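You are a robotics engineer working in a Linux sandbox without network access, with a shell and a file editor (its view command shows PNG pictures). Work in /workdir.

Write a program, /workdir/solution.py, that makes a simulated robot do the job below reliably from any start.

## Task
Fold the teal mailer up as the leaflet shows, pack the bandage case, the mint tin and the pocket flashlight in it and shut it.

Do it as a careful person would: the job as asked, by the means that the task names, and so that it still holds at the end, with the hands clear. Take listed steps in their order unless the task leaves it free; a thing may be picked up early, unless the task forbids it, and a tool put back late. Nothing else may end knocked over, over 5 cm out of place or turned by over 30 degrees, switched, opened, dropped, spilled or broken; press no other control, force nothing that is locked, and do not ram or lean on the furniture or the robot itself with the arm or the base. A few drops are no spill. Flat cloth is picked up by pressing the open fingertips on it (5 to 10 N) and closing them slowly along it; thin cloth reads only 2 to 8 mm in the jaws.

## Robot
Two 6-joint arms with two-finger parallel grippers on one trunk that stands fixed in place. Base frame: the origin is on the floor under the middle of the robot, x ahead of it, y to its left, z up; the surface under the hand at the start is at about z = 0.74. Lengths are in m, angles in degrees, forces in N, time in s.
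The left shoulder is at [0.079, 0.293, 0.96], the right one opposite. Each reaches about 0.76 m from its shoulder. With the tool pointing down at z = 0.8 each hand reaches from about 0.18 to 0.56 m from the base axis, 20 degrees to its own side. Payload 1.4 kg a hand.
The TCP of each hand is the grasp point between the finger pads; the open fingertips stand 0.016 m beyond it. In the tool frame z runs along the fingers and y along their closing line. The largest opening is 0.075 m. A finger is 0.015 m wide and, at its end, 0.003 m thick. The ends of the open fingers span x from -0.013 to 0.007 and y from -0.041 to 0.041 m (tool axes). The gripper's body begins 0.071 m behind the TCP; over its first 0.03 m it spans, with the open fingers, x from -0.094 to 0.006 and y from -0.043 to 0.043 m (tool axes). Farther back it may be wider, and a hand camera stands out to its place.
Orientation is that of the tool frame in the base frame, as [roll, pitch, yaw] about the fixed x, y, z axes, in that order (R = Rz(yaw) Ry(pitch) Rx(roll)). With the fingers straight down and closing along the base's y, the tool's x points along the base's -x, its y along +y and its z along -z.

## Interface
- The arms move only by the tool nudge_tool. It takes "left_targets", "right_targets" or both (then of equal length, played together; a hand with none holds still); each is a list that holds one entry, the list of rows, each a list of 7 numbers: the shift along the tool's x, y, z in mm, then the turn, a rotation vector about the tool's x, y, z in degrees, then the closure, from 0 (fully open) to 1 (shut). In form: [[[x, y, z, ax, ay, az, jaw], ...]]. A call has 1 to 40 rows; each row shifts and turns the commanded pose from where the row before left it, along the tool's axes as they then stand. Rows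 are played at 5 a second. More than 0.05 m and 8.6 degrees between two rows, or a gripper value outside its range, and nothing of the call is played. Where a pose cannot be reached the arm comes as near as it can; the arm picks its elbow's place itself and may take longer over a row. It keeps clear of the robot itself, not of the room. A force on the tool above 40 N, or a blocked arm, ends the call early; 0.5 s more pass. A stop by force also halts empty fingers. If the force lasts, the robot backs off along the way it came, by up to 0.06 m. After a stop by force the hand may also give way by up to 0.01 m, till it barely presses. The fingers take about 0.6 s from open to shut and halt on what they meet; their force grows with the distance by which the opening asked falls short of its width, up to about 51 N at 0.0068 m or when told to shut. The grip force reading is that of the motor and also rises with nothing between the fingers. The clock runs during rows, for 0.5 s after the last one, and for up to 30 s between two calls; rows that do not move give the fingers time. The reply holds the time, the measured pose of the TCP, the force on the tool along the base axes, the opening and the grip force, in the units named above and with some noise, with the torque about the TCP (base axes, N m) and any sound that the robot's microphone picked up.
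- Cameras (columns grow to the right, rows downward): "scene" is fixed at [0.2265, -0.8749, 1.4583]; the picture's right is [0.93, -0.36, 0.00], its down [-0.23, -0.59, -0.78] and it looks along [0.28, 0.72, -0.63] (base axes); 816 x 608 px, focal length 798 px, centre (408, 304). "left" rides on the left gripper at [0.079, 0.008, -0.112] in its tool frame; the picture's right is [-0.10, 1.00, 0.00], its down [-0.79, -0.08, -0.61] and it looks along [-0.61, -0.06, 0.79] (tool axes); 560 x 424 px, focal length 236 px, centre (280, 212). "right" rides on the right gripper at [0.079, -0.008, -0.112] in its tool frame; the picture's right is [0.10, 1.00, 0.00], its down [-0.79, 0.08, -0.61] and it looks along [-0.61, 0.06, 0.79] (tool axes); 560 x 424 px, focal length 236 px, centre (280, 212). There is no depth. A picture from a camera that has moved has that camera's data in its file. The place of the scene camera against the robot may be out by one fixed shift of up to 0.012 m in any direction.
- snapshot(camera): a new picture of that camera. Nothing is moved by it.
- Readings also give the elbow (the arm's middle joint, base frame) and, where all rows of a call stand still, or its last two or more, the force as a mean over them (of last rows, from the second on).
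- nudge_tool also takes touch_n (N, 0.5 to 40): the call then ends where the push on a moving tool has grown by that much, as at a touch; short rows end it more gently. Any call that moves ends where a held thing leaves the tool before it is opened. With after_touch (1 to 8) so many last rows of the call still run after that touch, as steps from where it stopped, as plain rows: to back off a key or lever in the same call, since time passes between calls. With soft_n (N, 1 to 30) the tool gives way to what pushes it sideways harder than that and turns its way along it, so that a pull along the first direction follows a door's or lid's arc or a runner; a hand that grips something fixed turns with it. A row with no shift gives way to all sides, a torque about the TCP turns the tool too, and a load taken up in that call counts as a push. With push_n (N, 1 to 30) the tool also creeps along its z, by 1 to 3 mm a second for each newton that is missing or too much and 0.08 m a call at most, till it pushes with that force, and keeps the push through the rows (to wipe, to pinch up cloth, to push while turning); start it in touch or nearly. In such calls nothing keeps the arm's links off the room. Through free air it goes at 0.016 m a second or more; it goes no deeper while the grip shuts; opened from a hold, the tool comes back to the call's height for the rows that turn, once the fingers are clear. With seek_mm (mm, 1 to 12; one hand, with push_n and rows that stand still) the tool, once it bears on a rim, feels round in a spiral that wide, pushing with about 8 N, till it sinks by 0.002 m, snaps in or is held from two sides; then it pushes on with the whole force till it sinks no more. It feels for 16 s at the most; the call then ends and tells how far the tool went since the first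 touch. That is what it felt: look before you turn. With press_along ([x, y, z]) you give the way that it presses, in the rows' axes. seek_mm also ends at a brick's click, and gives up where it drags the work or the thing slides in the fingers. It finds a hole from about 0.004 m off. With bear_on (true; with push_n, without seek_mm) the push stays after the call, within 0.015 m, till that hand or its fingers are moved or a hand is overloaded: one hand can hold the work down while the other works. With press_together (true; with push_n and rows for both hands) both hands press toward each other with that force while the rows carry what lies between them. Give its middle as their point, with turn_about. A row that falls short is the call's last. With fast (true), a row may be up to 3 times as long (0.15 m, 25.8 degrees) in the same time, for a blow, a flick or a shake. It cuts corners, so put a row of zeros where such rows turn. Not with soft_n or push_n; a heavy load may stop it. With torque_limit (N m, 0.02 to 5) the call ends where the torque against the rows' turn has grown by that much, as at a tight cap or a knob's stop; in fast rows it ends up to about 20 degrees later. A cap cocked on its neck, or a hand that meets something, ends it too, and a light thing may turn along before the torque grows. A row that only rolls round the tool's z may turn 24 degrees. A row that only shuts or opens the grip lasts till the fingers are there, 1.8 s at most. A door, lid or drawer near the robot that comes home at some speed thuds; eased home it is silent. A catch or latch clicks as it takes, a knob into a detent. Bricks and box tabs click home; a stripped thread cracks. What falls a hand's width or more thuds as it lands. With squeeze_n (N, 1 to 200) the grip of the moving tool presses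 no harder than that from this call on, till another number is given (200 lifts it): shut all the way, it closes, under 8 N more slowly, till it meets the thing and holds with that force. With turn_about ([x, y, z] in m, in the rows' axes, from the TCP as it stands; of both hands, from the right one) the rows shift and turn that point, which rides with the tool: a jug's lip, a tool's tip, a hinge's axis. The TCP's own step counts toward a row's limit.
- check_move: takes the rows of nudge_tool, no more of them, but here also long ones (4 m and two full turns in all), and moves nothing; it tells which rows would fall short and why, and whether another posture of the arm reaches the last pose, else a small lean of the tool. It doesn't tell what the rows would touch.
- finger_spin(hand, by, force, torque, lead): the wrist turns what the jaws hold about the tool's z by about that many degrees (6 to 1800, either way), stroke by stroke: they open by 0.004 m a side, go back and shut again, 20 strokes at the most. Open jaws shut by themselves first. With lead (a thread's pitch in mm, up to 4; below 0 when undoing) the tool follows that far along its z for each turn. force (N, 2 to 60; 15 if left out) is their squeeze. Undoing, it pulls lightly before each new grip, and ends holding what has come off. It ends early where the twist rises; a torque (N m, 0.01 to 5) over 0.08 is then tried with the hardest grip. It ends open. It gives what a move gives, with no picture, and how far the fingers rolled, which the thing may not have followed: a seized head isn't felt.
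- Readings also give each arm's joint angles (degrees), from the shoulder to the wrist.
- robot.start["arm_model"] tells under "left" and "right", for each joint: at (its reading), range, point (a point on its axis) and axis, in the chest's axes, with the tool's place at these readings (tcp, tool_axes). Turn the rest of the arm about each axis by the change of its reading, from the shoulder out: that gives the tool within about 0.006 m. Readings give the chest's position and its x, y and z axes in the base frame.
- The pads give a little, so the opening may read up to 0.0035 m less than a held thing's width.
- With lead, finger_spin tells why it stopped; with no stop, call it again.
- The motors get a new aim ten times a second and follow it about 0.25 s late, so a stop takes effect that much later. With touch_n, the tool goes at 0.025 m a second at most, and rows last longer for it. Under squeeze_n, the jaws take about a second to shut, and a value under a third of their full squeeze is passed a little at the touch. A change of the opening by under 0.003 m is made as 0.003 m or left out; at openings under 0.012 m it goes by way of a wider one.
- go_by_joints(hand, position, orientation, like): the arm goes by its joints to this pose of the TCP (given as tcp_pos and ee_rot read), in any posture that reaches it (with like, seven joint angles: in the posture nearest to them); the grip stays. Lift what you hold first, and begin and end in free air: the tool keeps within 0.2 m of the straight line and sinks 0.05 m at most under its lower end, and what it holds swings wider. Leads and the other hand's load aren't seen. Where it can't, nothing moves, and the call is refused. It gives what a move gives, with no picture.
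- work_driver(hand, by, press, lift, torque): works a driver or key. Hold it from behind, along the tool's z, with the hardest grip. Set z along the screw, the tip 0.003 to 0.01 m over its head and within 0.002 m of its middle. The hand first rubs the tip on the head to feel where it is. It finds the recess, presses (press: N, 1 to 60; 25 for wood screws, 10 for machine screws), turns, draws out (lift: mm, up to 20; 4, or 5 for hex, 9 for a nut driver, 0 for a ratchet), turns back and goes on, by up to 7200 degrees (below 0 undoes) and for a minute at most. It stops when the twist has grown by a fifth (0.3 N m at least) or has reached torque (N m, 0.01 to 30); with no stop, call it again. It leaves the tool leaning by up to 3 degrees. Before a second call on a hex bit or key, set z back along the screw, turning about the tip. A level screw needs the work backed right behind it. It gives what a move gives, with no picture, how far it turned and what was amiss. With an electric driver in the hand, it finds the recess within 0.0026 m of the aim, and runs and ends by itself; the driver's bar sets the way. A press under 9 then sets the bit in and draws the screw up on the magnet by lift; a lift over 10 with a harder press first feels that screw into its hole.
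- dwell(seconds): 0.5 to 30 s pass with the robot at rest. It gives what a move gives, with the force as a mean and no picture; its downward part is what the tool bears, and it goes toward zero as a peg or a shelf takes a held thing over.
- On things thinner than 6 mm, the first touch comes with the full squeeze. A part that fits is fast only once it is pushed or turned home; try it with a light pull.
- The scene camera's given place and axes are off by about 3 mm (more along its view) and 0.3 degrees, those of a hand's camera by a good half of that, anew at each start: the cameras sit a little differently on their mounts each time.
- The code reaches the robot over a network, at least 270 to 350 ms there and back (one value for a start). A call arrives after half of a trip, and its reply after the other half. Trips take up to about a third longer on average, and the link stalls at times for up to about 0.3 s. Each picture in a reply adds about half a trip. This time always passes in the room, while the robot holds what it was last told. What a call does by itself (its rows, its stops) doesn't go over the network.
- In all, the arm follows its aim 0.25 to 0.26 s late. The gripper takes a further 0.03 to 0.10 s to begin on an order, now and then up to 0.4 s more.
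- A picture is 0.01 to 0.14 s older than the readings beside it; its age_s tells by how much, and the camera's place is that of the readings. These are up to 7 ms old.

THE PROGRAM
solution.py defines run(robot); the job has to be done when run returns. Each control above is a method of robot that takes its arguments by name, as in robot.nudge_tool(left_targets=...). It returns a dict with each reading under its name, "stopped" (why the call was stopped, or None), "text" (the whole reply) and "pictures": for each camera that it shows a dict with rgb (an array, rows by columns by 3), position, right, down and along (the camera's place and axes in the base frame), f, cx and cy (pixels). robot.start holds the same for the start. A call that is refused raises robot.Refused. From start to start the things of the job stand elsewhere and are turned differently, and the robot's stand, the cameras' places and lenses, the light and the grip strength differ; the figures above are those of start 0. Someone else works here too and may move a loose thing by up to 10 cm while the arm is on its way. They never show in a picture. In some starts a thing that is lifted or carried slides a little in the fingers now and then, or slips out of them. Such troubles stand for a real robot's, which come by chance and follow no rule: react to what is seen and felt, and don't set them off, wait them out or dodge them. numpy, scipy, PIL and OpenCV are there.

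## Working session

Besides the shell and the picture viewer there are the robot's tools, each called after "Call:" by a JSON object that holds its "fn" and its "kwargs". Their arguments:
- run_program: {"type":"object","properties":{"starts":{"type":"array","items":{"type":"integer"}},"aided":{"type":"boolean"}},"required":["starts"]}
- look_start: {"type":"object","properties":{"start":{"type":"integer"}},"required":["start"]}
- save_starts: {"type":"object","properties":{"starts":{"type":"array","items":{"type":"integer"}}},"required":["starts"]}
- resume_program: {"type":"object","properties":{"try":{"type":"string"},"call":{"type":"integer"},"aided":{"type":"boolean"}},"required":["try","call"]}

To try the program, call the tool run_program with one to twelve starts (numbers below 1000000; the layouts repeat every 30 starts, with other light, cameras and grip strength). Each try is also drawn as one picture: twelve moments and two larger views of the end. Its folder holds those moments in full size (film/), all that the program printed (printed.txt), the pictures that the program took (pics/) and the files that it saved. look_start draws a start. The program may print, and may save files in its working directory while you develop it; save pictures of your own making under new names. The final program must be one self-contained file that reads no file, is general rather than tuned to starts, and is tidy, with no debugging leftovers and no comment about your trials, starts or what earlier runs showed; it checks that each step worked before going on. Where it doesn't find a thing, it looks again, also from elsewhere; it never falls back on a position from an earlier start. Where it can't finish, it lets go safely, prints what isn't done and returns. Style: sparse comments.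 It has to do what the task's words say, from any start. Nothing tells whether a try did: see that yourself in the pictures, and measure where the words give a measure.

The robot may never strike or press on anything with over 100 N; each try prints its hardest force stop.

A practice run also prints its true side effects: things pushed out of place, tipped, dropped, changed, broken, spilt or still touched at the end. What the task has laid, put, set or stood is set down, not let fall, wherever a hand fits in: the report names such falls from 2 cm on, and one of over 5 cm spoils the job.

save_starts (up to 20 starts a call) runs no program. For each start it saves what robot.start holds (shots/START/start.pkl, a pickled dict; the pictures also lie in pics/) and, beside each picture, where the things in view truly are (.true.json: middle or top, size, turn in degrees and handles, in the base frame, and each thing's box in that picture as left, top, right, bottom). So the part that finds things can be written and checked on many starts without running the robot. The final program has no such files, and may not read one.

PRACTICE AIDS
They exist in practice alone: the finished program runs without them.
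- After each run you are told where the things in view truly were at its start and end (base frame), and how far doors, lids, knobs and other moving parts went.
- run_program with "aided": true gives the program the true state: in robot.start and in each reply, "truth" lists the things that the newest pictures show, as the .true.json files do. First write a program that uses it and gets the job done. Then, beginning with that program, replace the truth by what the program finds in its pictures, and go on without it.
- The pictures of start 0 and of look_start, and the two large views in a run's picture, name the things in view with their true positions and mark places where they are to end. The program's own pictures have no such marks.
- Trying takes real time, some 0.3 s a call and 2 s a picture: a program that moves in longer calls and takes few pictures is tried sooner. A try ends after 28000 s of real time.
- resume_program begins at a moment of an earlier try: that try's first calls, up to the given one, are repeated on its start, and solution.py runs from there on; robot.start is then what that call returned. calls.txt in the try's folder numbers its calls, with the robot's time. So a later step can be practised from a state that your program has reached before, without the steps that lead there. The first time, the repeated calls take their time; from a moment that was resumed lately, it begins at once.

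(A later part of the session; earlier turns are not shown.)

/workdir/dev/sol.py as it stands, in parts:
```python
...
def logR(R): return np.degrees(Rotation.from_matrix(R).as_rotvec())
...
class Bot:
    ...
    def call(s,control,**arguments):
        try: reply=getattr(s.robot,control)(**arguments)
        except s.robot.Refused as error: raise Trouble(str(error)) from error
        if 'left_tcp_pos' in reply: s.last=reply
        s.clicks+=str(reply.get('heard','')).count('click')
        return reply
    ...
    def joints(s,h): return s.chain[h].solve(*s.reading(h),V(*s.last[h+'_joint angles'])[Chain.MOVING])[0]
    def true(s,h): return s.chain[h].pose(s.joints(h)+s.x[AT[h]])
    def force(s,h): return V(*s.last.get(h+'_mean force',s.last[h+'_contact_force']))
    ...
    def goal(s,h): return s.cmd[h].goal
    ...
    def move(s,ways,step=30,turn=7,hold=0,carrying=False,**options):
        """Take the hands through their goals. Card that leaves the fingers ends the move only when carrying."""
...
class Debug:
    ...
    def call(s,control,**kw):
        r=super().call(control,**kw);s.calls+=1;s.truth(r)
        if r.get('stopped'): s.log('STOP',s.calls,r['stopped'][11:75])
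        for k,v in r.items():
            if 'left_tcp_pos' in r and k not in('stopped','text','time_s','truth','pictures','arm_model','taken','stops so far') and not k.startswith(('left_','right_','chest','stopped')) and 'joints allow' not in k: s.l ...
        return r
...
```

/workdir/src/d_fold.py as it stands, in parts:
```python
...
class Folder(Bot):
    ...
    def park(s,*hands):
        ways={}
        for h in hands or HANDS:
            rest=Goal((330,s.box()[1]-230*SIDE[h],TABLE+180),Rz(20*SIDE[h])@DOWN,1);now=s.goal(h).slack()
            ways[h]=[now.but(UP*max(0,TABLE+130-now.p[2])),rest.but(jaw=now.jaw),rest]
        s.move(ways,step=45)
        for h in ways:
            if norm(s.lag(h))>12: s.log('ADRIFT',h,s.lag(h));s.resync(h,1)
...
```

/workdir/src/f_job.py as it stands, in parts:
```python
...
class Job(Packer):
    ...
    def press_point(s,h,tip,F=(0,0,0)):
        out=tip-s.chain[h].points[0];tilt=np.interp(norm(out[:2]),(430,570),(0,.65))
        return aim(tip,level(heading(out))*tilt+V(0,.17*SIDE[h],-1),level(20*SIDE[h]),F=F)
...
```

```bash
cd /workdir; d=runs/108_start64; cut -c1-200 $d/log.txt | sed -n '151,300p'
```

```text
look 294 achieve 0.0% (383,71,-81)  | T+0,+9,+1
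== curl the right side 294 cpu34
CK 294 fold the right inner 559s
look 298 glance 0.5% (383,72,-81)  | T+0,+8,+1
  push (-7,0) | T+0,+9,+1
  lift (-4,66) | T+0,+9,+1 RIW=54 RWT=11
look 306 glance 0.5% (383,72,-81) ri=22 | T+0,+9,+1 RIW=24 RWT=-1
look 311 achieve 0.0% (383,72,-81)  | T+0,+9,+1
== close the sides 311 cpu35
CK 311 erect 587s
look 314 glance 0.1% (383,71,-81)  | T+0,+10,+1
  pinch (2,-1,3) 1.9 | T+0,+10,+1
  swung (4,-0,4) | T-3,+10,+1 BW=49 LBE=76
LIMIT 319 right (39,60,27,84,99,35) (446,-9,902)
look 322 glance 0.0% (379,73,-81) back=48 lbe=76 | T+1,+8,+1
LIMIT 322 right (37,69,27,79,95,33) (451,-7,826)
LIMIT 323 right (37,74,26,78,94,33) (454,-11,791)
LIMIT 324 right (37,74,25,79,93,32) (454,-11,791)
LIMIT 325 right (37,74,25,79,93,32) (454,-11,791)
  pinch (2,2,11) 1.9 | T+1,+7,+1 t1
LIMIT 327 right (37,75,26,78,94,33) (454,-11,791)
  swung (-2,0,6) | T+2,+9,+1 t3 BW=90
look 331 glance 0.0% (381,73,-81) back=93 | T+0,+9,+1 t3
  pinch (-2,-2,1) 2.2 | T+1,+8,+1 t4
CK 338 raised 634s
look 341 glance 0.0% (395,19,-91) back=83 | T-0,+10,+1 BW=84
  follow (188,24,35) (0,-6,2) 17.8 | T-1,+10,+1 RBE=95 RFE=85 RIW=45 ROW=12 RWT=10
  follow (164,23,71) (2,-5,0) 37.0 | T-1,+11,+1 RIW=40 ROW=40
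  follow (126,12,86) (4,6,10) 56.2 | T-3,+12,-1 RFE=87 RIW=29 ROW=71 RWT=4
  follow (126,22,96) (5,-4,0) 56.2 | T-3,+12,-1
  follow (86,20,96) (-2,-2,9) 62.9 | T-3,+13,-1 RFE=95 RIW=39 ROW=91 RWT=9
  follow (50,24,103) (7,-6,-2) 63.3 | T-3,+13,-1 RBE=102 RFE=107 RIW=52 RWT=16
  follow (45,8,45) (3,10,20) 57.3 | T-3,+13,-1 LBE=79 RBE=95 RFE=96 RIW=116
  follow (43,11,49) (6,7,17) 57.3 | T-3,+13,-1 ROW=88 RWT=12
  follow (43,11,49) (6,7,17) 57.3 | T-3,+13,-1
  follow (58,13,30) (6,5,12) 43.3 | T-3,+13,-1 RBE=90 RFE=90 RIW=133
  follow (59,13,29) (5,5,13) 40.3 | T-3,+13,-1
  follow (59,13,29) (5,5,13) 40.3 | T-3,+13,-1
  follow (73,14,26) (11,4,4) 31.8 | T-3,+13,-1 ROW=90 RWT=20
  follow (78,16,24) (6,2,6) 22.6 | T-3,+14,-1 RIW=129 RWT=36
STOP 357 row 2 (right hand): the held thing left the tool; the commanded 
  follow (81,16,24) (3,2,6) 19.2 | T-3,+12,-1 RIW=126 RWT=44
  in (2,-3,6) 19.2 | T-3,+12,-1
CK 359 rolled 669s
  pinched 14 (97,-41,85) tab 96.7,2.9 o90.4 t59 g8.5/30 F1,-7,23 FW87 BW84
  gap 9.5 tab 95.6,3.0 o90.4 t58 g9.6/4 F1,-1,2 FW87 BW84
STOP 364 row 3 (right hand): the held thing left the tool; the commanded 
EXTRA 365 heard click, click
  press tab 96.8,0.3 o89.7 t83 g9.6/2 F-1,-4,28 FW87 BW87
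  open tab 96.9,0.0 o89.6 t86 g13.3/0 F-2,-4,28 FW87 BW88
  ear (26,-3,15) | T-1,+8,+1 t1 FW=88 LBE=99 LFE=135 RIW=90 RWT=91
CK 369 right 693s
look 372 glance 0.0% (395,19,-91) front=89 lbe=94 rbe=90 ro=90 rt=90 ri=90 | T-1,+8,+1 t1
  follow (-190,18,39) (2,0,-1) 17.8 | T-1,+8,+1 t1 LFE=98 LIW=54 LOW=10 LWT=10
  follow (-166,18,73) (-0,0,-2) 37.0 | T-1,+8,+1 t1 LIW=50 LOW=37
  follow (-128,9,91) (-3,9,5) 55.9 | T-1,+8,+1 LIW=43 LOW=67 LWT=6
  follow (-84,19,104) (1,-1,1) 62.9 | T-1,+8,+1 LIW=39 LOW=89
  follow (-61,20,100) (4,-2,1) 62.9 | T-1,+7,+1 LIW=55 LWT=11
  follow (-48,-6,47) (-1,24,19) 57.0 | T-2,+8,+2 LIW=112
  follow (-50,1,50) (1,17,15) 57.0 | T-2,+7,+2
  follow (-49,1,50) (-0,17,15) 57.0 | T-2,+7,+2
TROUBLE the card is stuck | T-2,+7,+2
look 385 glance 0.0% (395,19,-91) lo=50 lt=6 li=59 | T-2,+8,+2 LIW=63 LWT=1
look 388 glance 0.1% (394,19,-91)  | T-1,+8,+2 LOW=49
  follow (-134,11,83) (-4,7,1) 17.4 | T-1,+8,+2 LIW=71 LOW=62
  follow (-118,13,89) (-2,5,2) 37.4 | T-1,+8,+2 LOW=68
  follow (-101,16,95) (3,2,3) 55.9 | T-1,+8,+2 LIW=75 LOW=74
  follow (-74,20,101) (2,-2,-0) 62.9 | T-1,+8,+2 LOW=80
  follow (-60,20,99) (3,-2,2) 62.9 | T-1,+8,+2 LOW=87
  follow (-49,-7,47) (0,25,19) 56.2 | T-1,+8,+2 LIW=117 LOW=90 LWT=9
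  follow (-51,0,48) (2,18,17) 57.0 | T-0,+8,+2 LBE=94
  follow (-51,1,49) (2,17,17) 57.0 | T-0,+8,+2
TROUBLE the card is stuck | T-0,+8,+2
look 401 glance 0.0% (394,19,-91) lt=9 li=63 | T-0,+8,+2 LIW=69 LWT=1
look 404 glance 0.1% (394,19,-91)  | T-0,+8,+2 LOW=50
  follow (-135,15,83) (-1,3,-1) 17.4 | T-0,+8,+1 LIW=81 LOW=56
  follow (-123,20,93) (5,-2,-3) 36.6 | T+3,+6,+0 LOW=52
  follow (-112,27,100) (14,-9,-3) 56.2 | T+6,+3,-1 LIW=89 LOW=44 LWT=4
  follow (-110,27,100) (13,-9,-3) 56.2 | T+6,+3,-1
  follow (-109,27,101) (12,-9,-4) 56.2 | T+6,+3,-1
  follow (-60,5,98) (-11,13,3) 62.9 | T+6,+2,-1 LBE=102 LFE=103 LIW=136 LOW=32 LWT=8
  follow (-63,6,96) (-9,12,5) 62.9 | T+6,+2,-1
  follow (-69,18,99) (-2,-0,1) 62.9 | T+5,+2,-1 LBE=99 LFE=100
  follow (-59,22,102) (2,-4,-1) 62.9 | T+5,+2,-1 LIW=130
  follow (-47,-9,46) (-2,27,19) 57.3 | T+4,+3,+0 LIW=155 LWT=11
  follow (-43,13,60) (-6,5,6) 57.3 | T+4,+3,+0 LIW=148 LWT=6
  follow (-45,14,60) (-4,4,6) 57.3 | T+4,+3,+0
  follow (-63,15,37) (-1,3,5) 42.2 | T+4,+3,+0 LIW=155 LOW=28 LWT=13
  follow (-77,19,32) (-8,-1,-1) 26.6 | T+4,+3,+0 LOW=30
  follow (-79,17,29) (-6,1,1) 20.4 | T+3,+4,+1 BW=86
  in (1,6,1) 20.4 | T+3,+4,+1
CK 420 rolled 782s
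  pinched 14 (-98,-41,79) tab 107.2,34.6 o13.7 t5 g3.0/11 F-0,-4,17 FW88 BW91
TROUBLE the side is not rolled in | T+3,+4,+1 BW=91 LBE=90 LFE=90 LIW=150 LOW=14 LWT=5
  scan left outer 42.0 30 0.5578556
  scan left inner 68.0 85 0.6865597
  searched 0.0529 0.0103 (395,16,-91)
look 426 glance 1.0% (395,16,-91) lo=14 li=86 | T+1,+9,+1 LIW=92
CK 426 GAVE UP 795s
the left side would not close | T+1,+9,+1
```

View /workdir/runs/108_start64/v131_achieve.png

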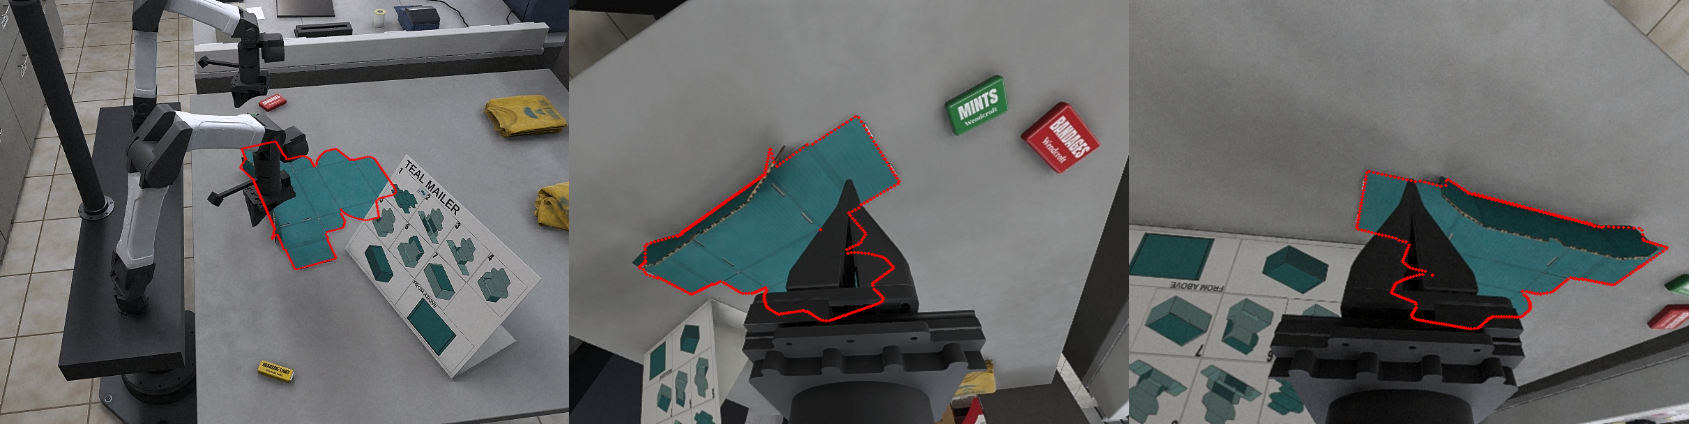

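```bash
cd /workdir; ls runs/108_start64 | head -30; sed -n '148,160p' runs/108_start64/calls.txt | cut -c1-250; echo; d=runs/108_start70; cut -c1-200 $d/log.txt | head -60; echo; d=runs/108_start85; cut -c1-200 $d/log.txt | grep -n -A60 "== pack the pocket" | head -90
```

```text
calls.txt
ck_007.pkl
ck_023.pkl
ck_040.pkl
ck_089.pkl
ck_106.pkl
ck_117.pkl
ck_131.pkl
ck_189.pkl
ck_202.pkl
ck_215.pkl
ck_228.pkl
ck_252.pkl
ck_277.pkl
ck_294.pkl
ck_311.pkl
ck_338.pkl
ck_359.pkl
ck_369.pkl
ck_420.pkl
ck_426.pkl
film
film.png
log.txt
pics
printed.txt
solution.py
v004_go.png
v007_locate_leaflet.png
v009_sight.png
148 290.8 s snapshot
149 291.4 s snapshot
150 293.2 s nudge_tool
151 293.6 s snapshot
152 294.0 s snapshot
153 297.1 s nudge_tool
154 299.0 s nudge_tool
155 301.2 s nudge_tool
156 301.6 s snapshot
157 302.1 s snapshot
158 302.6 s snapshot
159 304.6 s nudge_tool
160 304.9 s snapshot

== find the things 0 cpu1
blank (436,111,-112) (62,53,50)
leaflet (715,-49,-106) (93,62,13)
look 4 go 0.0% (428,119,-111)  | T-1,-3,-0
  item bandage case (371,476,62) 0.902 T-1,-3,-1 z0
  item mint tin (719,215,20) 0.8 T-1,+1,+2 z0
  item pocket flashlight (332,-217,72) 0.885 T-2,-4,+0 z0
look 7 locate_leaflet 0.2% (426,118,-111)  | T+1,-2,-0
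leaflet (723,-54,-108) (92) (732,-39,-108) (87)
== choose a place to work 7 cpu6
poses 284.0 (437,30,-84) (365,0,-90)
== clear the place 7 cpu6
CK 7 move the pocket flashlight aside 10s
look 9 sight 0.3% (426,118,-111)  | T+1,-2,-0
  sight pocket flashlight (331,-221,72) 0.927 T-1,-0,+0 z0
  down {'turn': 0, 'tilt': 10, 'slant': 0} (2,2,-2) (-2,1,8)
  picked 27.4 (-2,0,0) T+3,-0,+0 z25
  spot (445,-330,-4)
  put (3,2,-3) (-2,1,7) 27.7
look 23 achieve 0.1% (426,118,-111)  | T+1,-2,-0
CK 23 move the mint tin aside 39s
  searched 0.0317 0.0317 (431,122,-112)
look 25 sight 3.2% (428,117,-111)  | T-1,-1,-0
  sight mint tin (694,195,-78) 0.32 T+24,+21,-80 z0
look 29 hunt 0.0% (427,116,-111)  | T-0,+0,+0
  item mint tin (720,211,20) 0.802 T-2,+5,+2 z0
  searched 0.034 0.034 (429,118,-112)
look 31 sight 3.4% (428,116,-111)  | T-1,+0,+0
  sight mint tin (694,193,-78) 0.319 T+24,+23,-80 z0
look 35 hunt 0.0% (428,115,-111)  | T-1,+1,+0
  item mint tin (719,211,20) 0.801 T-1,+5,+2 z0
  searched 0.0341 0.0341 (429,117,-112)
look 37 sight 3.4% (428,115,-111)  | T-1,+1,+0
  sight mint tin (694,193,-80) 0.313 T+24,+23,-78 z0
look 41 hunt 0.0% (428,115,-111)  | T-1,+1,+0
  item mint tin (720,210,20) 0.8 T-2,+6,+2 z0
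  searched 0.0387 0.0387 (430,118,-112)
look 43 sight 3.9% (429,115,-111)  | T-2,+1,+0
  sight mint tin (710,209,8) 0.315 T+8,+7,+14 z0
look 47 hunt 0.0% (429,115,-111)  | T-2,+1,+0
  item mint tin (721,209,20) 0.801 T-3,+7,+2 z0
look 53 hunt 0.0% (429,115,-111)  | T-2,+1,+0
  item mint tin (720,211,20) 0.802 T-2,+5,+2 z0
TROUBLE cannot get a good look at the mint tin | T-2,+1,+0
look 59 achieve 0.0% (428,115,-111)  | T-1,+1,+0
CK 59 move the mint tin aside 110s
  searched 0.0401 0.0401 (429,116,-112)
look 61 sight 4.0% (429,115,-111)  | T-2,+1,+0
  sight mint tin (694,193,-74) 0.315 T+24,+23,-84 z0
look 65 hunt 0.0% (428,114,-111)  | T-1,+2,+0
  item mint tin (720,210,20) 0.799 T-2,+6,+2 z0
  searched 0.0428 0.0428 (429,115,-112)
look 67 sight 4.3% (429,114,-111)  | T-2,+2,+0
  sight mint tin (709,207,8) 0.303 T+9,+9,+14 z0
look 71 hunt 0.0% (429,114,-111)  | T-2,+2,+0
  item mint tin (721,209,20) 0.801 T-3,+7,+2 z0
  searched 0.0392 0.0392 (429,115,-112)
look 73 sight 3.9% (429,114,-111)  | T-2,+2,+0
  sight mint tin (695,191,-78) 0.315 T+23,+25,-80 z0
look 77 hunt 0.0% (429,114,-111)  | T-2,+2,+0

231:== pack the pocket flashlight 427 cpu37
232-CK 427 pack the pocket flashlight 817s
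233-  searched 0.113 0.11 (403,23,-91)
234-look 429 sight 11.3% (400,25,-90)  | T-1,-10,+0
235-  sight pocket flashlight (339,-350,-12) 0.908 T-7,-7,+0 z0
236-STOP 433 row 4 (right hand): the force on the tool passed its limit at 40
237-look 438 see_inside 0.2% (400,25,-90)  | T-1,-10,+0
238-  inside (-36,-34,14) 262.0
239-  inside (-89,-34,14) 72.0
240-  inside (-113,-34,14) 71.0
241-look 442 achieve 0.0% (400,25,-90)  | T-1,-10,+0
242-== fold the left wing 442 cpu38
243-CK 442 fold the left wing 848s
244-look 445 glance 0.0% (400,24,-90)  | T-1,-9,+0
245-  wall 9.0 (2,-0,2) | T-0,-7,+0
246-look 451 carry 0.2% (419,11,-86)  | T+1,-8,-0
247-look 455 glance 0.0% (419,11,-86)  | T+1,-8,-0
248-  follow (-134,31,122) (1,5,3) 33.5 | T-1,-7,+1 LLW=26 L=6
249-  follow (-118,25,127) (0,-4,-2) 54.9 | T-2,-7,+2 LLW=46
250-  follow (-90,13,125) (-3,5,-0) 55.1 | T-1,-7,+1 LLW=101 L=0
251-  follow (-66,15,127) (-5,9,-2) 45.4 | T+0,-7,+1 LLW=127
252-  follow (-70,21,123) (-1,2,2) 45.4 | T+0,-7,+1
253-  flat 8.7 | T+1,-8,-0 LLW=172
254-look 469 achieve 0.0% (419,11,-86) lw=91 | T+1,-8,-0 LLW=90
255-== fold the right wing 469 cpu40
256-CK 469 fold the right wing 896s
257-look 472 glance 0.1% (419,12,-86)  | T+1,-9,-0
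258-  wall 8.9 (-0,-1,1) | T+1,-10,-0
259-look 479 carry 0.3% (421,0,-102)  | T-1,-8,-0
260-look 483 glance 0.4% (420,0,-101)  | T+0,-8,-1
261-  follow (133,29,122) (0,7,3) 33.5 | T-3,-9,-3 L=6 RLW=31
262-  follow (133,31,122) (1,5,3) 33.5 | T-3,-9,-3
263-  follow (116,26,129) (1,-6,-4) 54.9 | T-4,-9,-3 RLW=48
264-  follow (91,15,126) (3,2,-1) 55.1 | T-4,-9,-3 L=1 RLW=97
265-  follow (69,15,125) (2,8,0) 45.5 | T-3,-9,-3 RLW=122
266-  follow (67,27,127) (3,-3,-2) 45.5 | T-3,-9,-2 L=-3 RLW=128
267-  flat 8.4 | T-2,-9,-2 L=0 RLW=172
268-look 498 achieve 0.0% (420,0,-101) rw=92 | T-2,-9,-2 RLW=90
269-== fold the tuck 498 cpu41
270-CK 498 fold the tuck 948s
271-look 501 glance 0.1% (420,0,-101)  | T-2,-9,-2
272-  pinch 2.1 | T+16,-14,-2 t2 L=10 TF=16
273-  swung (1,0,6) 2.1 | T+20,-17,-3 L=16 TF=68
274-  open (1,-0,0) | T+20,-17,-3
275-  follow (-36,12,182) (1,-0,-4) 42.0 | T+20,-17,-3 TF=80
276-  follow (-36,15,167) (1,0,3) 41.9 | T+20,-17,-3 TF=104
277-look 512 achieve 0.0% (440,-8,-102) lid=10 tuck=52 | T+0,-9,-2 L=6 TF=53
278-== shut the lid 512 cpu42
279-CK 512 shut the lid 976s
280-look 515 glance 0.0% (439,-8,-102)  | T+1,-9,-2
281-  follow (-9,-2,198) (-1,-2,-1) 74.9 | T+1,-9,-2 L=11 TF=67
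282-  follow (-11,-11,176) (1,-4,-2) 74.9 | T+1,-9,-2 L=16 TF=90
283-  follow (-10,-18,150) (-0,-3,-2) 54.1 | T+1,-9,-2 TF=116
284-  lid (-8,-13,146) 42.2 | T+1,-9,-1 TF=126
285-  down (-5,4,-2) 37.4 | T-2,-8,-1 L=28 TF=129
286-  down (-2,3,-3) 37.4 | T-2,-8,-1 L=38
287-  down (0,2,-2) 37.4 | T-2,-8,-1 L=48
288-  down (2,1,1) 37.3 | T-2,-8,-1 L=56 TF=126
289-  down (3,0,4) 33.9 | T-2,-8,-1 L=63
290-  out (-10,-28,105) (2,-0,6) 46.3 | T-1,-8,-2 L=68 TF=104
291-  home (-11,-42,66) (0,0,13) | T-9,-5,-2 L=91 TF=88
```

View /workdir/runs/108_start70/v025_sight.png

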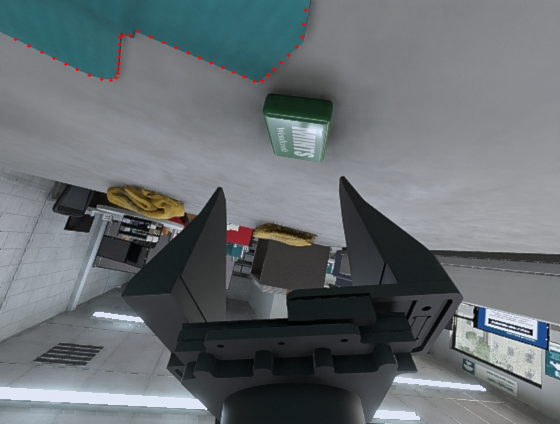

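```bash
cd /workdir; ls runs/108_start70/pics | head -20; cat tmp/fake.py | head -40; python3 - <<'E'
import cv2,numpy as np,glob
f=sorted(glob.glob('/workdir/runs/108_start70/pics/*left.png'))
print(f[:8])
E
```

```text
000_left.json
000_left.png
000_right.json
000_right.png
000_scene.json
000_scene.png
002_scene.json
002_scene.png
003_left.json
003_left.png
004_right.json
004_right.png
007_scene.json
007_scene.png
008_right.json
008_right.png
011_right.json
011_right.png
026_scene.json
026_scene.png
import pickle,sys
for f in('a_geo','b_vis','c_bot','d_fold'): exec(open(f'/workdir/src/{f}.py').read())
class Rb: start=pickle.load(open('/workdir/shots/0/start.pkl','rb'))
class Fake(Folder):
    rec=None;stage=''
    def log(s,*a): pass
    ang=check=log_limit=peek=log
    def look(s,*a,**k): pass
    def move(s,ways,step=30,turn=7,hold=0,**k):
        for h,p in s.plan(ways,step,turn).items():
            s.cmd[h]=p[-1];s.rec+=[(s.stage,h,c) for c in p[1:]]
        s.clicks=2
    def true(s,h): return (s.goal(h).p,s.goal(h).R) if h in s.cmd else Folder.true(s,h)
    def opening(s,h): return 9
def record(pose):
    s=Fake(Rb);s.rec=[];s.x[AT['box']]=pose;s.park();s.rec=[]
    def go(n,f,*a): s.stage=n;f(*a);s.park()
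    go('front',s.fold_front)
    for h in HANDS: go('fear'+h[0],s.fold_front_ear,h)
    for h in HANDS: go('bear'+h[0],s.fold_back_ear,h)
    for h in HANDS: go('curl'+h[0],s.curl_side,h)
    go('sides',s.close_sides)
    return s
def handpts(jaw):
    F=[(x,(1-jaw)*37.5+t,z) for x,z,t in((6,16,2.5),(-4,16,2.5),(-25,-8,6),(6,-8,6),(-50,-30,13),(6,-30,13),(-94,-52,21),(6,-60,24))];F=np.array(F)
    return np.vstack([F,F*[1,-1,1],grid((-94,6),(-43,43),(-95,-71)),grid((-80,-10),(-32,32),(-200,-140)),grid((76,100),(-18,18),(-133,-109))])
['/workdir/runs/108_start70/pics/000_left.png', '/workdir/runs/108_start70/pics/003_left.png', '/workdir/runs/108_start70/pics/027_left.png', '/workdir/runs/108_start70/pics/031_left.png', '/workdir/runs/108_start70/pics/035_left.png', '/workdir/runs/108_start70/pics/039_left.png', '/workdir/runs/108_start70/pics/042_left.png', '/workdir/runs/108_start70/pics/046_left.png']
```

View /workdir/runs/108_start64/v152_stroke.png

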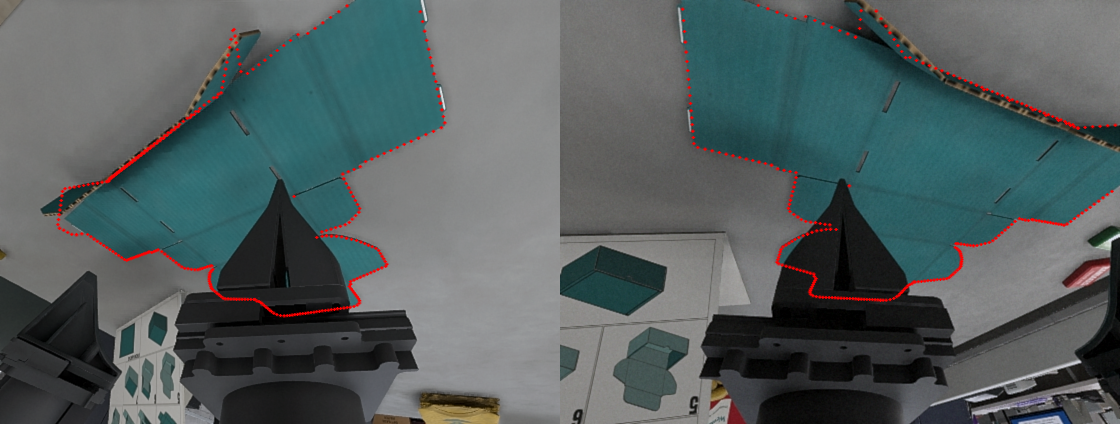

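```bash
cd /workdir; cat > tmp/exp1.py <<'E'
def exp(s):
    s.log('park',*[s.lag(h) for h in HANDS])
    for x,y,z in((389,-67,90),(389,-67,30),(389,-67,10),(379,-67,10),(389,-167,10),(480,-50,30),(330,-150,100)):
        g=s.press_point('right',V(x,y,TABLE+z));s.move({'right':[g]},hold=2);p,R=s.true('right')
        s.log(x,y,z,s.lag('right'),logR(R@g.R.T),s.force('right'),s.cmd['right'].q,10*(s.cmd['right'].q-s.joints('right')))
E
tmp/rx 108_start64 131 "exec(open('/workdir/tmp/exp1.py').read(),globals());exp(s)"; python3 - <<'E'
import cv2,numpy as np,glob,json
im=cv2.imread('/workdir/runs/108_start70/pics/011_right.png') 
import os
print(sorted(os.listdir('/workdir/runs/108_start70/pics'))[20:40])
E
```

```text
['027_left.json', '027_left.png', '028_right.json', '028_right.png', '031_left.json', '031_left.png', '034_scene.json', '034_scene.png', '035_left.json', '035_left.png', '036_right.json', '036_right.png', '039_left.json', '039_left.png', '041_scene.json', '041_scene.png', '042_left.json', '042_left.png', '043_right.json', '043_right.png']
```

Call:
{"fn": "resume_program", "kwargs": {"try": "108_start64", "call": 131, "aided": true}}

```text
start 64: the program ran to its end; ended at 281 s after 7 calls; force stops 1, the hardest at 40 N; side effects: none; picture: runs/109_start64/film.png
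truly, at the start (base frame, m): teal mailer middle [0.481, 0.141, 0.741], turned -36.0 degrees; bandage case middle [0.294, 0.435, 0.748], turned 87.0 degrees; teal mailer inside top [0.484, 0.145, 0.743], turned -36.0 degrees; mint tin middle [0.379, 0.452, 0.748], turned 98.0 degrees; pocket flashlight middle [0.297, -0.439, 0.748], turned 20.0 degrees; teal mailer left inner wall middle [0.307, 0.268, 0.741], turned to 0.0 degrees (shut 90.0, open 0.0); teal mailer left wall top middle [0.338, 0.246, 0.741], turned to 0.0 degrees (shut 90.0, open 0.0); teal mailer left back ear middle [0.434, 0.294, 0.741], turned to 0.0 degrees (shut 90.0, open 0.0); teal mailer left outer wall middle [0.369, 0.223, 0.741], turned to 0.0 degrees (shut 90.0, open 0.0); teal mailer left lid wing middle [0.499, 0.367, 0.741], turned to 0.0 degrees (shut 90.0, open 0.0); teal mailer left front ear middle [0.322, 0.139, 0.741], turned to -0.0 degrees (shut 90.0, open 0.0); teal mailer front wall middle [0.425, 0.063, 0.741], turned to 0.0 degrees (shut 90.0, open 0.0); teal mailer back wall middle [0.539, 0.22, 0.741], turned to -0.0 degrees (shut 90.0, open 0.0); teal mailer lid middle [0.595, 0.297, 0.741], turned to -0.0 degrees (shut 90.0, open 0.0); teal mailer right front ear middle [0.528, -0.011, 0.741], turned to -0.0 degrees (shut 90.0, open 0.0); teal mailer tuck flap middle [0.649, 0.371, 0.741], turned to -0.0 degrees (shut 90.0, open 0.0)
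truly, at the end (base frame, m): teal mailer middle [0.439, 0.071, 0.742], turned -84.0 degrees; bandage case middle [0.46, 0.546, 0.748], turned 32.0 degrees; teal mailer inside top [0.443, 0.071, 0.743], turned -84.0 degrees; mint tin middle [0.379, 0.452, 0.748], turned 98.0 degrees; pocket flashlight middle [0.353, -0.444, 0.748], turned -27.0 degrees; teal mailer right front ear middle [0.375, -0.064, 0.772], turned to -12.5 degrees (shut 90.0, open 0.0); teal mailer right inner wall middle [0.463, -0.144, 0.742], turned to 0.1 degrees (shut 90.0, open 0.0); teal mailer right wall top middle [0.459, -0.106, 0.742], turned to -0.1 degrees (shut 90.0, open 0.0); teal mailer right outer wall middle [0.454, -0.067, 0.742], turned to 0.0 degrees (shut 90.0, open 0.0); teal mailer left front ear middle [0.347, 0.188, 0.772], turned to -12.5 degrees (shut 90.0, open 0.0); teal mailer left inner wall middle [0.414, 0.286, 0.742], turned to 0.1 degrees (shut 90.0, open 0.0); teal mailer left wall top middle [0.419, 0.248, 0.742], turned to 0.2 degrees (shut 90.0, open 0.0); teal mailer front wall middle [0.366, 0.063, 0.775], turned to 71.1 degrees (shut 90.0, open 0.0); teal mailer left outer wall middle [0.423, 0.209, 0.742], turned to 0.0 degrees (shut 90.0, open 0.0); teal mailer right back ear middle [0.548, -0.045, 0.742], turned to 1.3 degrees (shut 90.0, open 0.0); teal mailer left back ear middle [0.519, 0.208, 0.742], turned to 0.0 degrees (shut 90.0, open 0.0)
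truly, parts that move: teal mailer left inner wall turns from 90 (shut) to 0 (open) degrees: 0 at the start, 0 to 0.1 on the way, 0.1 at the end; teal mailer left wall top turns from 90 (shut) to 0 (open) degrees: 0 at the start, 0 to 0.2 on the way, 0.2 at the end; teal mailer left back ear turns from 90 (shut) to 0 (open) degrees: 0 at the start, 0 to 0 on the way, 0 at the end; teal mailer left outer wall turns from 90 (shut) to 0 (open) degrees: 0 at the start, -0.3 to 0.2 on the way, 0 at the end; teal mailer left lid wing turns from 90 (shut) to 0 (open) degrees: 0 at the start, 0 to 0 on the way, 0 at the end; teal mailer left front ear turns from 90 (shut) to 0 (open) degrees: -0 at the start, -32.6 to -0 on the way, -12.5 at the end; teal mailer front wall turns from 90 (shut) to 0 (open) degrees: 0 at the start, 0 to 148.1 on the way, 71.1 at the end; teal mailer back wall turns from 90 (shut) to 0 (open) degrees: -0 at the start, -0.2 to -0 on the way, -0.1 at the end
```

```bash
cd /workdir; tmp/lg ''; python3 - <<'E'
import cv2,numpy as np
im=cv2.imread('/workdir/runs/108_start70/v025_sight.png').astype(np.float32)/130
hsv=cv2.cvtColor(cv2.GaussianBlur(im,(0,0),.6),cv2.COLOR_BGR2HSV)
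np.set_printoptions(linewidth=200,precision=2,suppress=True)
print(hsv[96:166:6,268:334:6,1]);print(hsv[96:166:6,268:334:6,0].round())
E
```

```text
park (-6,-2,0) (-3,-1,8)
389 -67 90 (-3,-1,8) (-1,-2,1) (-2,-2,-0) (31,39,83,51,80,10) (-8,-1,-14,28,-19,-1)
389 -67 30 (2,-1,-29) (-1,-0,0) (-1,-3,18) (31,44,88,40,80,10) (-5,32,16,-48,-7,-1)
389 -67 10 (7,1,6) (-1,1,0) (-2,-3,16) (31,47,89,37,80,10) (-5,-11,3,-10,-2,-0)
379 -67 10 (-3,0,5) (-0,-1,0) (3,1,2) (32,45,92,36,80,11) (-1,-6,-2,13,-8,5)
389 -167 10 (-5,-3,6) (0,-2,0) (2,1,-0) (18,40,102,33,79,-3) (-3,-5,-5,26,-3,0)
480 -50 30 (-7,-2,4) (-1,-2,0) (-1,-1,0) (27,49,80,29,79,9) (-6,-4,-2,23,-19,5)
330 -150 100 (-1,-0,10) (-1,-2,0) (2,1,-0) (24,20,109,44,79,3) (-10,-2,-19,32,-19,-7)
CK 138 END 280s
[[0.4  0.51 0.49 0.43 0.3  0.19 0.08 0.03 0.02 0.01 0.01]
 [0.52 0.55 0.52 0.51 0.5  0.51 0.49 0.51 0.49 0.49 0.44]
 [0.57 0.57 0.55 0.54 0.51 0.54 0.52 0.52 0.51 0.48 0.48]
 [0.38 0.29 0.31 0.37 0.49 0.55 0.57 0.55 0.53 0.52 0.49]
 [0.18 0.16 0.15 0.15 0.23 0.34 0.45 0.38 0.27 0.23 0.41]
 [0.22 0.19 0.16 0.16 0.13 0.13 0.16 0.14 0.14 0.15 0.19]
 [0.2  0.21 0.12 0.19 0.13 0.1  0.1  0.11 0.12 0.14 0.18]
 [0.07 0.22 0.12 0.22 0.16 0.1  0.1  0.11 0.14 0.15 0.11]
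 [0.06 0.24 0.17 0.24 0.22 0.09 0.09 0.11 0.15 0.16 0.06]
 [0.06 0.22 0.23 0.16 0.26 0.1  0.11 0.11 0.16 0.2  0.06]
 [0.06 0.07 0.12 0.2  0.26 0.2  0.17 0.1  0.19 0.23 0.06]
 [0.07 0.06 0.06 0.07 0.07 0.06 0.07 0.07 0.09 0.06 0.06]]
[[134. 137. 137. 130. 128. 134. 140. 193. 217. 273. 184.]
 [139. 139. 136. 137. 136. 135. 137. 135. 134. 137. 135.]
 [137. 138. 136. 137. 137. 138. 136. 135. 135. 135. 134.]
 [142. 145. 144. 142. 139. 138. 136. 138. 135. 135. 135.]
 [174. 184. 188. 185. 164. 149. 142. 142. 145. 148. 133.]
 [161. 173. 180. 181. 197. 194. 179. 203. 199. 187. 136.]
 [157. 169. 189. 171. 187. 210. 210. 217. 213. 195. 138.]
 [177. 167. 181. 166. 171. 202. 202. 210. 197. 187. 147.]
 [206. 162. 169. 160. 162. 203. 214. 211. 188. 172. 185.]
 [215. 158. 159. 167. 156. 182. 193. 207. 178. 157. 213.]
 [217. 213. 169. 153. 153. 158. 168. 198. 169. 146. 211.]
 [216. 216. 220. 215. 216. 221. 213. 201. 183. 195. 210.]]
```

```bash
cd /workdir; grep -h -B1 "  inside" runs/*/log.txt | grep inside | awk '{print $2,$3}' | tr '\n' ' '; echo; grep -h "  down {" runs/1*/log.txt runs/09*/log.txt | cut -c1-100
```

```text
326 see_inside (-57,9,14) 2970.0 347 see_inside (9,3,14) 4710.0 371 see_inside (-172299,214815,20128) 65.0 (-107,-27,14) 152.0 (-86,-27,14) 93.0 (-62,-28,14) 61.0 (-35,-32,14) 202.0 (10,-28,14) 65.5 (58,3,14) 3940.0 307 see_inside (-225,151,14) 536.0 310 see_inside (-227,150,14) 439.0 350 see_inside (-49,-4,14) 2960.0 373 see_inside (9,3,14) 4600.0 397 see_inside (-154030,213307,19051) 42.0 (-113,-28,14) 55.0 (-55,-31,14) 950.0 (60,2,14) 4480.0 320 see_inside (-52,-5,14) 2960.0 342 see_inside (5,-4,14) 4870.0 364 see_inside (-171478,213562,21015) 518.0 (-67,-33,14) 1280.0 (10,-31,14) 85.5 (71,-7,14) 6120.0 399 see_inside (-53,7,14) 3030.0 423 see_inside (10,-3,14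) 4990.0 438 see_inside (-36,-34,14) 262.0 (-89,-34,14) 72.0 (-113,-34,14) 71.0 
  down {'turn': 0, 'tilt': 10, 'slant': 0} (4,-1,4) (-3,1,4)
  down {'turn': 0, 'tilt': 26, 'slant': 0} (3,1,-3) (-2,0,9)
  down {'turn': 0, 'tilt': 26, 'slant': 0} (2,1,-2) (-1,-2,9)
  down {'turn': 0, 'tilt': 26, 'slant': 0} (2,-0,-1) (-1,0,8)
  down {'turn': 0, 'tilt': 10, 'slant': 0} (2,-0,-2) (-1,-1,8)
  down {'turn': 0, 'tilt': 10, 'slant': 0} (3,1,-1) (-2,0,8)
  down {'turn': 0, 'tilt': 26, 'slant': 0} (4,-1,1) (-3,-0,7)
  down {'turn': 0, 'tilt': 26, 'slant': 0} (9,3,1) (-1,-2,8)
  down {'turn': 0, 'tilt': 26, 'slant': 0} (7,1,2) (-1,-0,7)
  down {'turn': 0, 'tilt': -10, 'slant': 0} (-0,-0,-3) (2,1,9)
  down {'turn': 0, 'tilt': 42, 'slant': 0} (3,1,-8) (-6,-9,22)
  down {'turn': 0, 'tilt': 10, 'slant': 0} (2,-0,-1) (-1,0,5)
  down {'turn': 0, 'tilt': 26, 'slant': 0} (4,-1,-1) (-2,0,4)
  down {'turn': 0, 'tilt': 26, 'slant': 0} (3,-2,-4) (-2,-3,10)
  down {'turn': 0, 'tilt': 26, 'slant': 0} (5,-1,-0) (-1,-1,8)
  down {'turn': 0, 'tilt': 26, 'slant': 0} (0,-2,-3) (-2,0,8)
  down {'turn': 0, 'tilt': 10, 'slant': 0} (2,2,-2) (-2,1,8)
  down {'turn': 0, 'tilt': 10, 'slant': 0} (5,-0,-1) (-1,-0,6)
  down {'turn': 0, 'tilt': 10, 'slant': 0} (1,1,1) (-1,1,5)
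  down {'turn': 0, 'tilt': 26, 'slant': 0} (4,0,-3) (-3,-2,8)
  down {'turn': 0, 'tilt': 26, 'slant': 0} (3,1,-5) (-3,-3,13)
  down {'turn': 0, 'tilt': 10, 'slant': 0} (4,1,-2) (-3,0,9)
  down {'turn': 0, 'tilt': 10, 'slant': 0} (4,1,5) (-1,0,4)
  down {'turn': 0, 'tilt': 26, 'slant': 0} (1,-1,-3) (-1,-0,8)
  down {'turn': 0, 'tilt': 26, 'slant': 0} (1,-1,-4) (-2,-1,9)
  down {'turn': 0, 'tilt': 26, 'slant': 0} (1,-2,-4) (-2,1,11)
  down {'turn': 180, 'tilt': 10, 'slant': 0} (3,0,-0) (-1,-0,7)
  down {'turn': 0, 'tilt': 42, 'slant': 12} (2,0,-10) (-6,1,11)
  down {'turn': 0, 'tilt': 10, 'slant': 0} (2,1,-0) (-0,0,6)
  down {'turn': 0, 'tilt': 10, 'slant': 0} (3,1,-1) (-2,0,8)
  down {'turn': 0, 'tilt': 26, 'slant': -12} (1,1,-11) (0,-1,8)
  down {'turn': 0, 'tilt': 26, 'slant': 0} (6,3,-0) (-2,-3,12)
  down {'turn': 0, 'tilt': 26, 'slant': 0} (3,1,-1) (-3,3,12)
  down {'turn': 0, 'tilt': 10, 'slant': 0} (4,1,1) (-1,0,6)
  down {'turn': 0, 'tilt': 26, 'slant': 0} (2,-0,-1) (-1,-1,6)
  down {'turn': 0, 'tilt': 10, 'slant': 0} (3,-1,4) (1,1,4)
  down {'turn': 0, 'tilt': 10, 'slant': 0} (5,1,-0) (-0,-0,8)
  down {'turn': 0, 'tilt': 10, 'slant': 0} (5,-1,1) (1,-0,6)
  down {'turn': 0, 'tilt': 26, 'slant': 0} (7,2,-0) (-4,1,12)
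  down {'turn': 0, 'tilt': 26, 'slant': 0} (8,1,1) (-2,0,8)
  down {'turn': 0, 'tilt': 26, 'slant': 0} (1,2,-6) (-2,0,9)
```

```bash
cd /workdir; cat > tmp/exp1.py <<'E'
def exp(s):
    def say(t):
        for h in HANDS: p,R=s.true(h);s.log(t,h,s.lag(h),10*logR(R@s.goal(h).R.T),s.last['time_s'])
    say('park')
    for h in HANDS:
        p,R=s.cmd[h].pose
        r=s.call('go_by_joints',hand=h,position=(p/1000).tolist(),orientation=Rotation.from_matrix(R).as_euler('xyz',degrees=True).tolist(),like=list(s.last[h+'_joint angles']))
        s.log(r['text'][:300].replace('\n','|'))
    say('gbj')
    for x,y,z in((389,-167,120),(480,-50,130),(330,-150,150)):
        g=s.press_point('right',V(x,y,TABLE+z));s.move({'right':[g]},hold=2);p,R=s.true('right')
        s.log(x,y,z,s.lag('right'),10*logR(R@g.R.T),10*(s.cmd['right'].q-s.joints('right')))
    s.park();say('park')
E
tmp/rx 108_start64 131 "exec(open('/workdir/tmp/exp1.py').read(),globals());exp(s)"
```

```text
(no output)
```

Call:
{"fn": "resume_program", "kwargs": {"try": "108_start64", "call": 131, "aided": true}}

```text
start 64: the program ran to its end; ended at 277 s after 6 calls; force stops 0; side effects: none; picture: runs/110_start64/film.png
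truly, at the start (base frame, m): teal mailer middle [0.481, 0.141, 0.741], turned -36.0 degrees; bandage case middle [0.294, 0.435, 0.748], turned 87.0 degrees; teal mailer inside top [0.484, 0.145, 0.743], turned -36.0 degrees; mint tin middle [0.379, 0.452, 0.748], turned 98.0 degrees; pocket flashlight middle [0.297, -0.439, 0.748], turned 20.0 degrees; teal mailer left inner wall middle [0.307, 0.268, 0.741], turned to 0.0 degrees (shut 90.0, open 0.0); teal mailer left wall top middle [0.338, 0.246, 0.741], turned to 0.0 degrees (shut 90.0, open 0.0); teal mailer left back ear middle [0.434, 0.294, 0.741], turned to 0.0 degrees (shut 90.0, open 0.0); teal mailer left outer wall middle [0.369, 0.223, 0.741], turned to 0.0 degrees (shut 90.0, open 0.0); teal mailer left lid wing middle [0.499, 0.367, 0.741], turned to 0.0 degrees (shut 90.0, open 0.0); teal mailer left front ear middle [0.322, 0.139, 0.741], turned to -0.0 degrees (shut 90.0, open 0.0); teal mailer front wall middle [0.425, 0.063, 0.741], turned to 0.0 degrees (shut 90.0, open 0.0); teal mailer back wall middle [0.539, 0.22, 0.741], turned to -0.0 degrees (shut 90.0, open 0.0); teal mailer lid middle [0.595, 0.297, 0.741], turned to -0.0 degrees (shut 90.0, open 0.0); teal mailer right front ear middle [0.528, -0.011, 0.741], turned to -0.0 degrees (shut 90.0, open 0.0); teal mailer tuck flap middle [0.649, 0.371, 0.741], turned to -0.0 degrees (shut 90.0, open 0.0)
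truly, at the end (base frame, m): teal mailer middle [0.442, 0.089, 0.742], turned -78.0 degrees; bandage case middle [0.46, 0.546, 0.748], turned 32.0 degrees; teal mailer inside top [0.446, 0.09, 0.743], turned -78.0 degrees; mint tin middle [0.379, 0.452, 0.748], turned 98.0 degrees; pocket flashlight middle [0.353, -0.444, 0.748], turned -27.0 degrees; teal mailer right front ear middle [0.398, -0.049, 0.775], turned to -16.4 degrees (shut 90.0, open 0.0); teal mailer left front ear middle [0.348, 0.199, 0.775], turned to -16.4 degrees (shut 90.0, open 0.0); teal mailer left inner wall middle [0.398, 0.301, 0.742], turned to 0.0 degrees (shut 90.0, open 0.0); teal mailer left wall top middle [0.406, 0.263, 0.742], turned to 0.2 degrees (shut 90.0, open 0.0); teal mailer left outer wall middle [0.414, 0.225, 0.742], turned to 0.0 degrees (shut 90.0, open 0.0); teal mailer right inner wall middle [0.485, -0.123, 0.742], turned to 0.1 degrees (shut 90.0, open 0.0); teal mailer right wall top middle [0.477, -0.085, 0.742], turned to 0.3 degrees (shut 90.0, open 0.0); teal mailer right outer wall middle [0.469, -0.047, 0.742], turned to 0.0 degrees (shut 90.0, open 0.0); teal mailer front wall middle [0.381, 0.076, 0.777], turned to 88.5 degrees (shut 90.0, open 0.0); teal mailer left back ear middle [0.51, 0.233, 0.742], turned to 0.0 degrees (shut 90.0, open 0.0); teal mailer right back ear middle [0.561, -0.017, 0.742], turned to 0.0 degrees (shut 90.0, open 0.0)
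truly, parts that move: teal mailer left inner wall turns from 90 (shut) to 0 (open) degrees: 0 at the start, 0 to 0 on the way, 0 at the end; teal mailer left wall top turns from 90 (shut) to 0 (open) degrees: 0 at the start, 0 to 0.2 on the way, 0.2 at the end; teal mailer left back ear turns from 90 (shut) to 0 (open) degrees: 0 at the start, 0 to 0 on the way, 0 at the end; teal mailer left outer wall turns from 90 (shut) to 0 (open) degrees: 0 at the start, 0 to 0 on the way, 0 at the end; teal mailer left lid wing turns from 90 (shut) to 0 (open) degrees: 0 at the start, 0 to 0 on the way, 0 at the end; teal mailer left front ear turns from 90 (shut) to 0 (open) degrees: -0 at the start, -16.4 to -0 on the way, -16.4 at the end; teal mailer front wall turns from 90 (shut) to 0 (open) degrees: 0 at the start, 0 to 88.5 on the way, 88.5 at the end; teal mailer back wall turns from 90 (shut) to 0 (open) degrees: -0 at the start, -0 to -0 on the way, 0 at the end
```

```bash
cd /workdir; tmp/lg ''
```

```text
park left (-6,-2,0) (-1,-5,18) 266.0
park right (-3,-1,8) (-12,-22,2) 266.0
time_s: 267.5|left_tcp_pos: [0.3328, 0.3153, 0.9202]|left_ee_rot: [-179.1, -1.6, 160.4]|left_contact_force: [0.1, -0.3, -0.1]|left_wrist_torque: [-0.01, -0.04, -0.02]|left_opening: 0.0|left_gripper_force: 24.8|left_joint angles: [-0.2, 12.4, 0.0, 104.9, 64.6, 
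time_s: 268.6|left_tcp_pos: [0.3328, 0.3153, 0.9202]|left_ee_rot: [-179.1, -1.6, 160.4]|left_contact_force: [-0.8, -1.0, -0.7]|left_wrist_torque: [-0.01, 0.0, -0.01]|left_opening: 0.0|left_gripper_force: 25.3|left_joint angles: [-0.2, 12.4, 0.0, 104.9, 64.6, 8
gbj left (-6,-2,0) (-2,-5,18) 269.0
gbj right (1,5,2) (-11,-2,-8) 269.0
389 -167 120 (-0,1,-0) (-2,-3,-3) (0,3,-4,3,-3,-2)
480 -50 130 (-1,-0,-1) (2,-5,2) (0,2,-1,4,0,2)
330 -150 150 (0,1,1) (1,1,-3) (1,0,-3,2,1,-1)
park left (3,0,4) (-3,8,-0) 277.0
park right (1,0,0) (0,-1,2) 277.0
CK 137 END 277s
```

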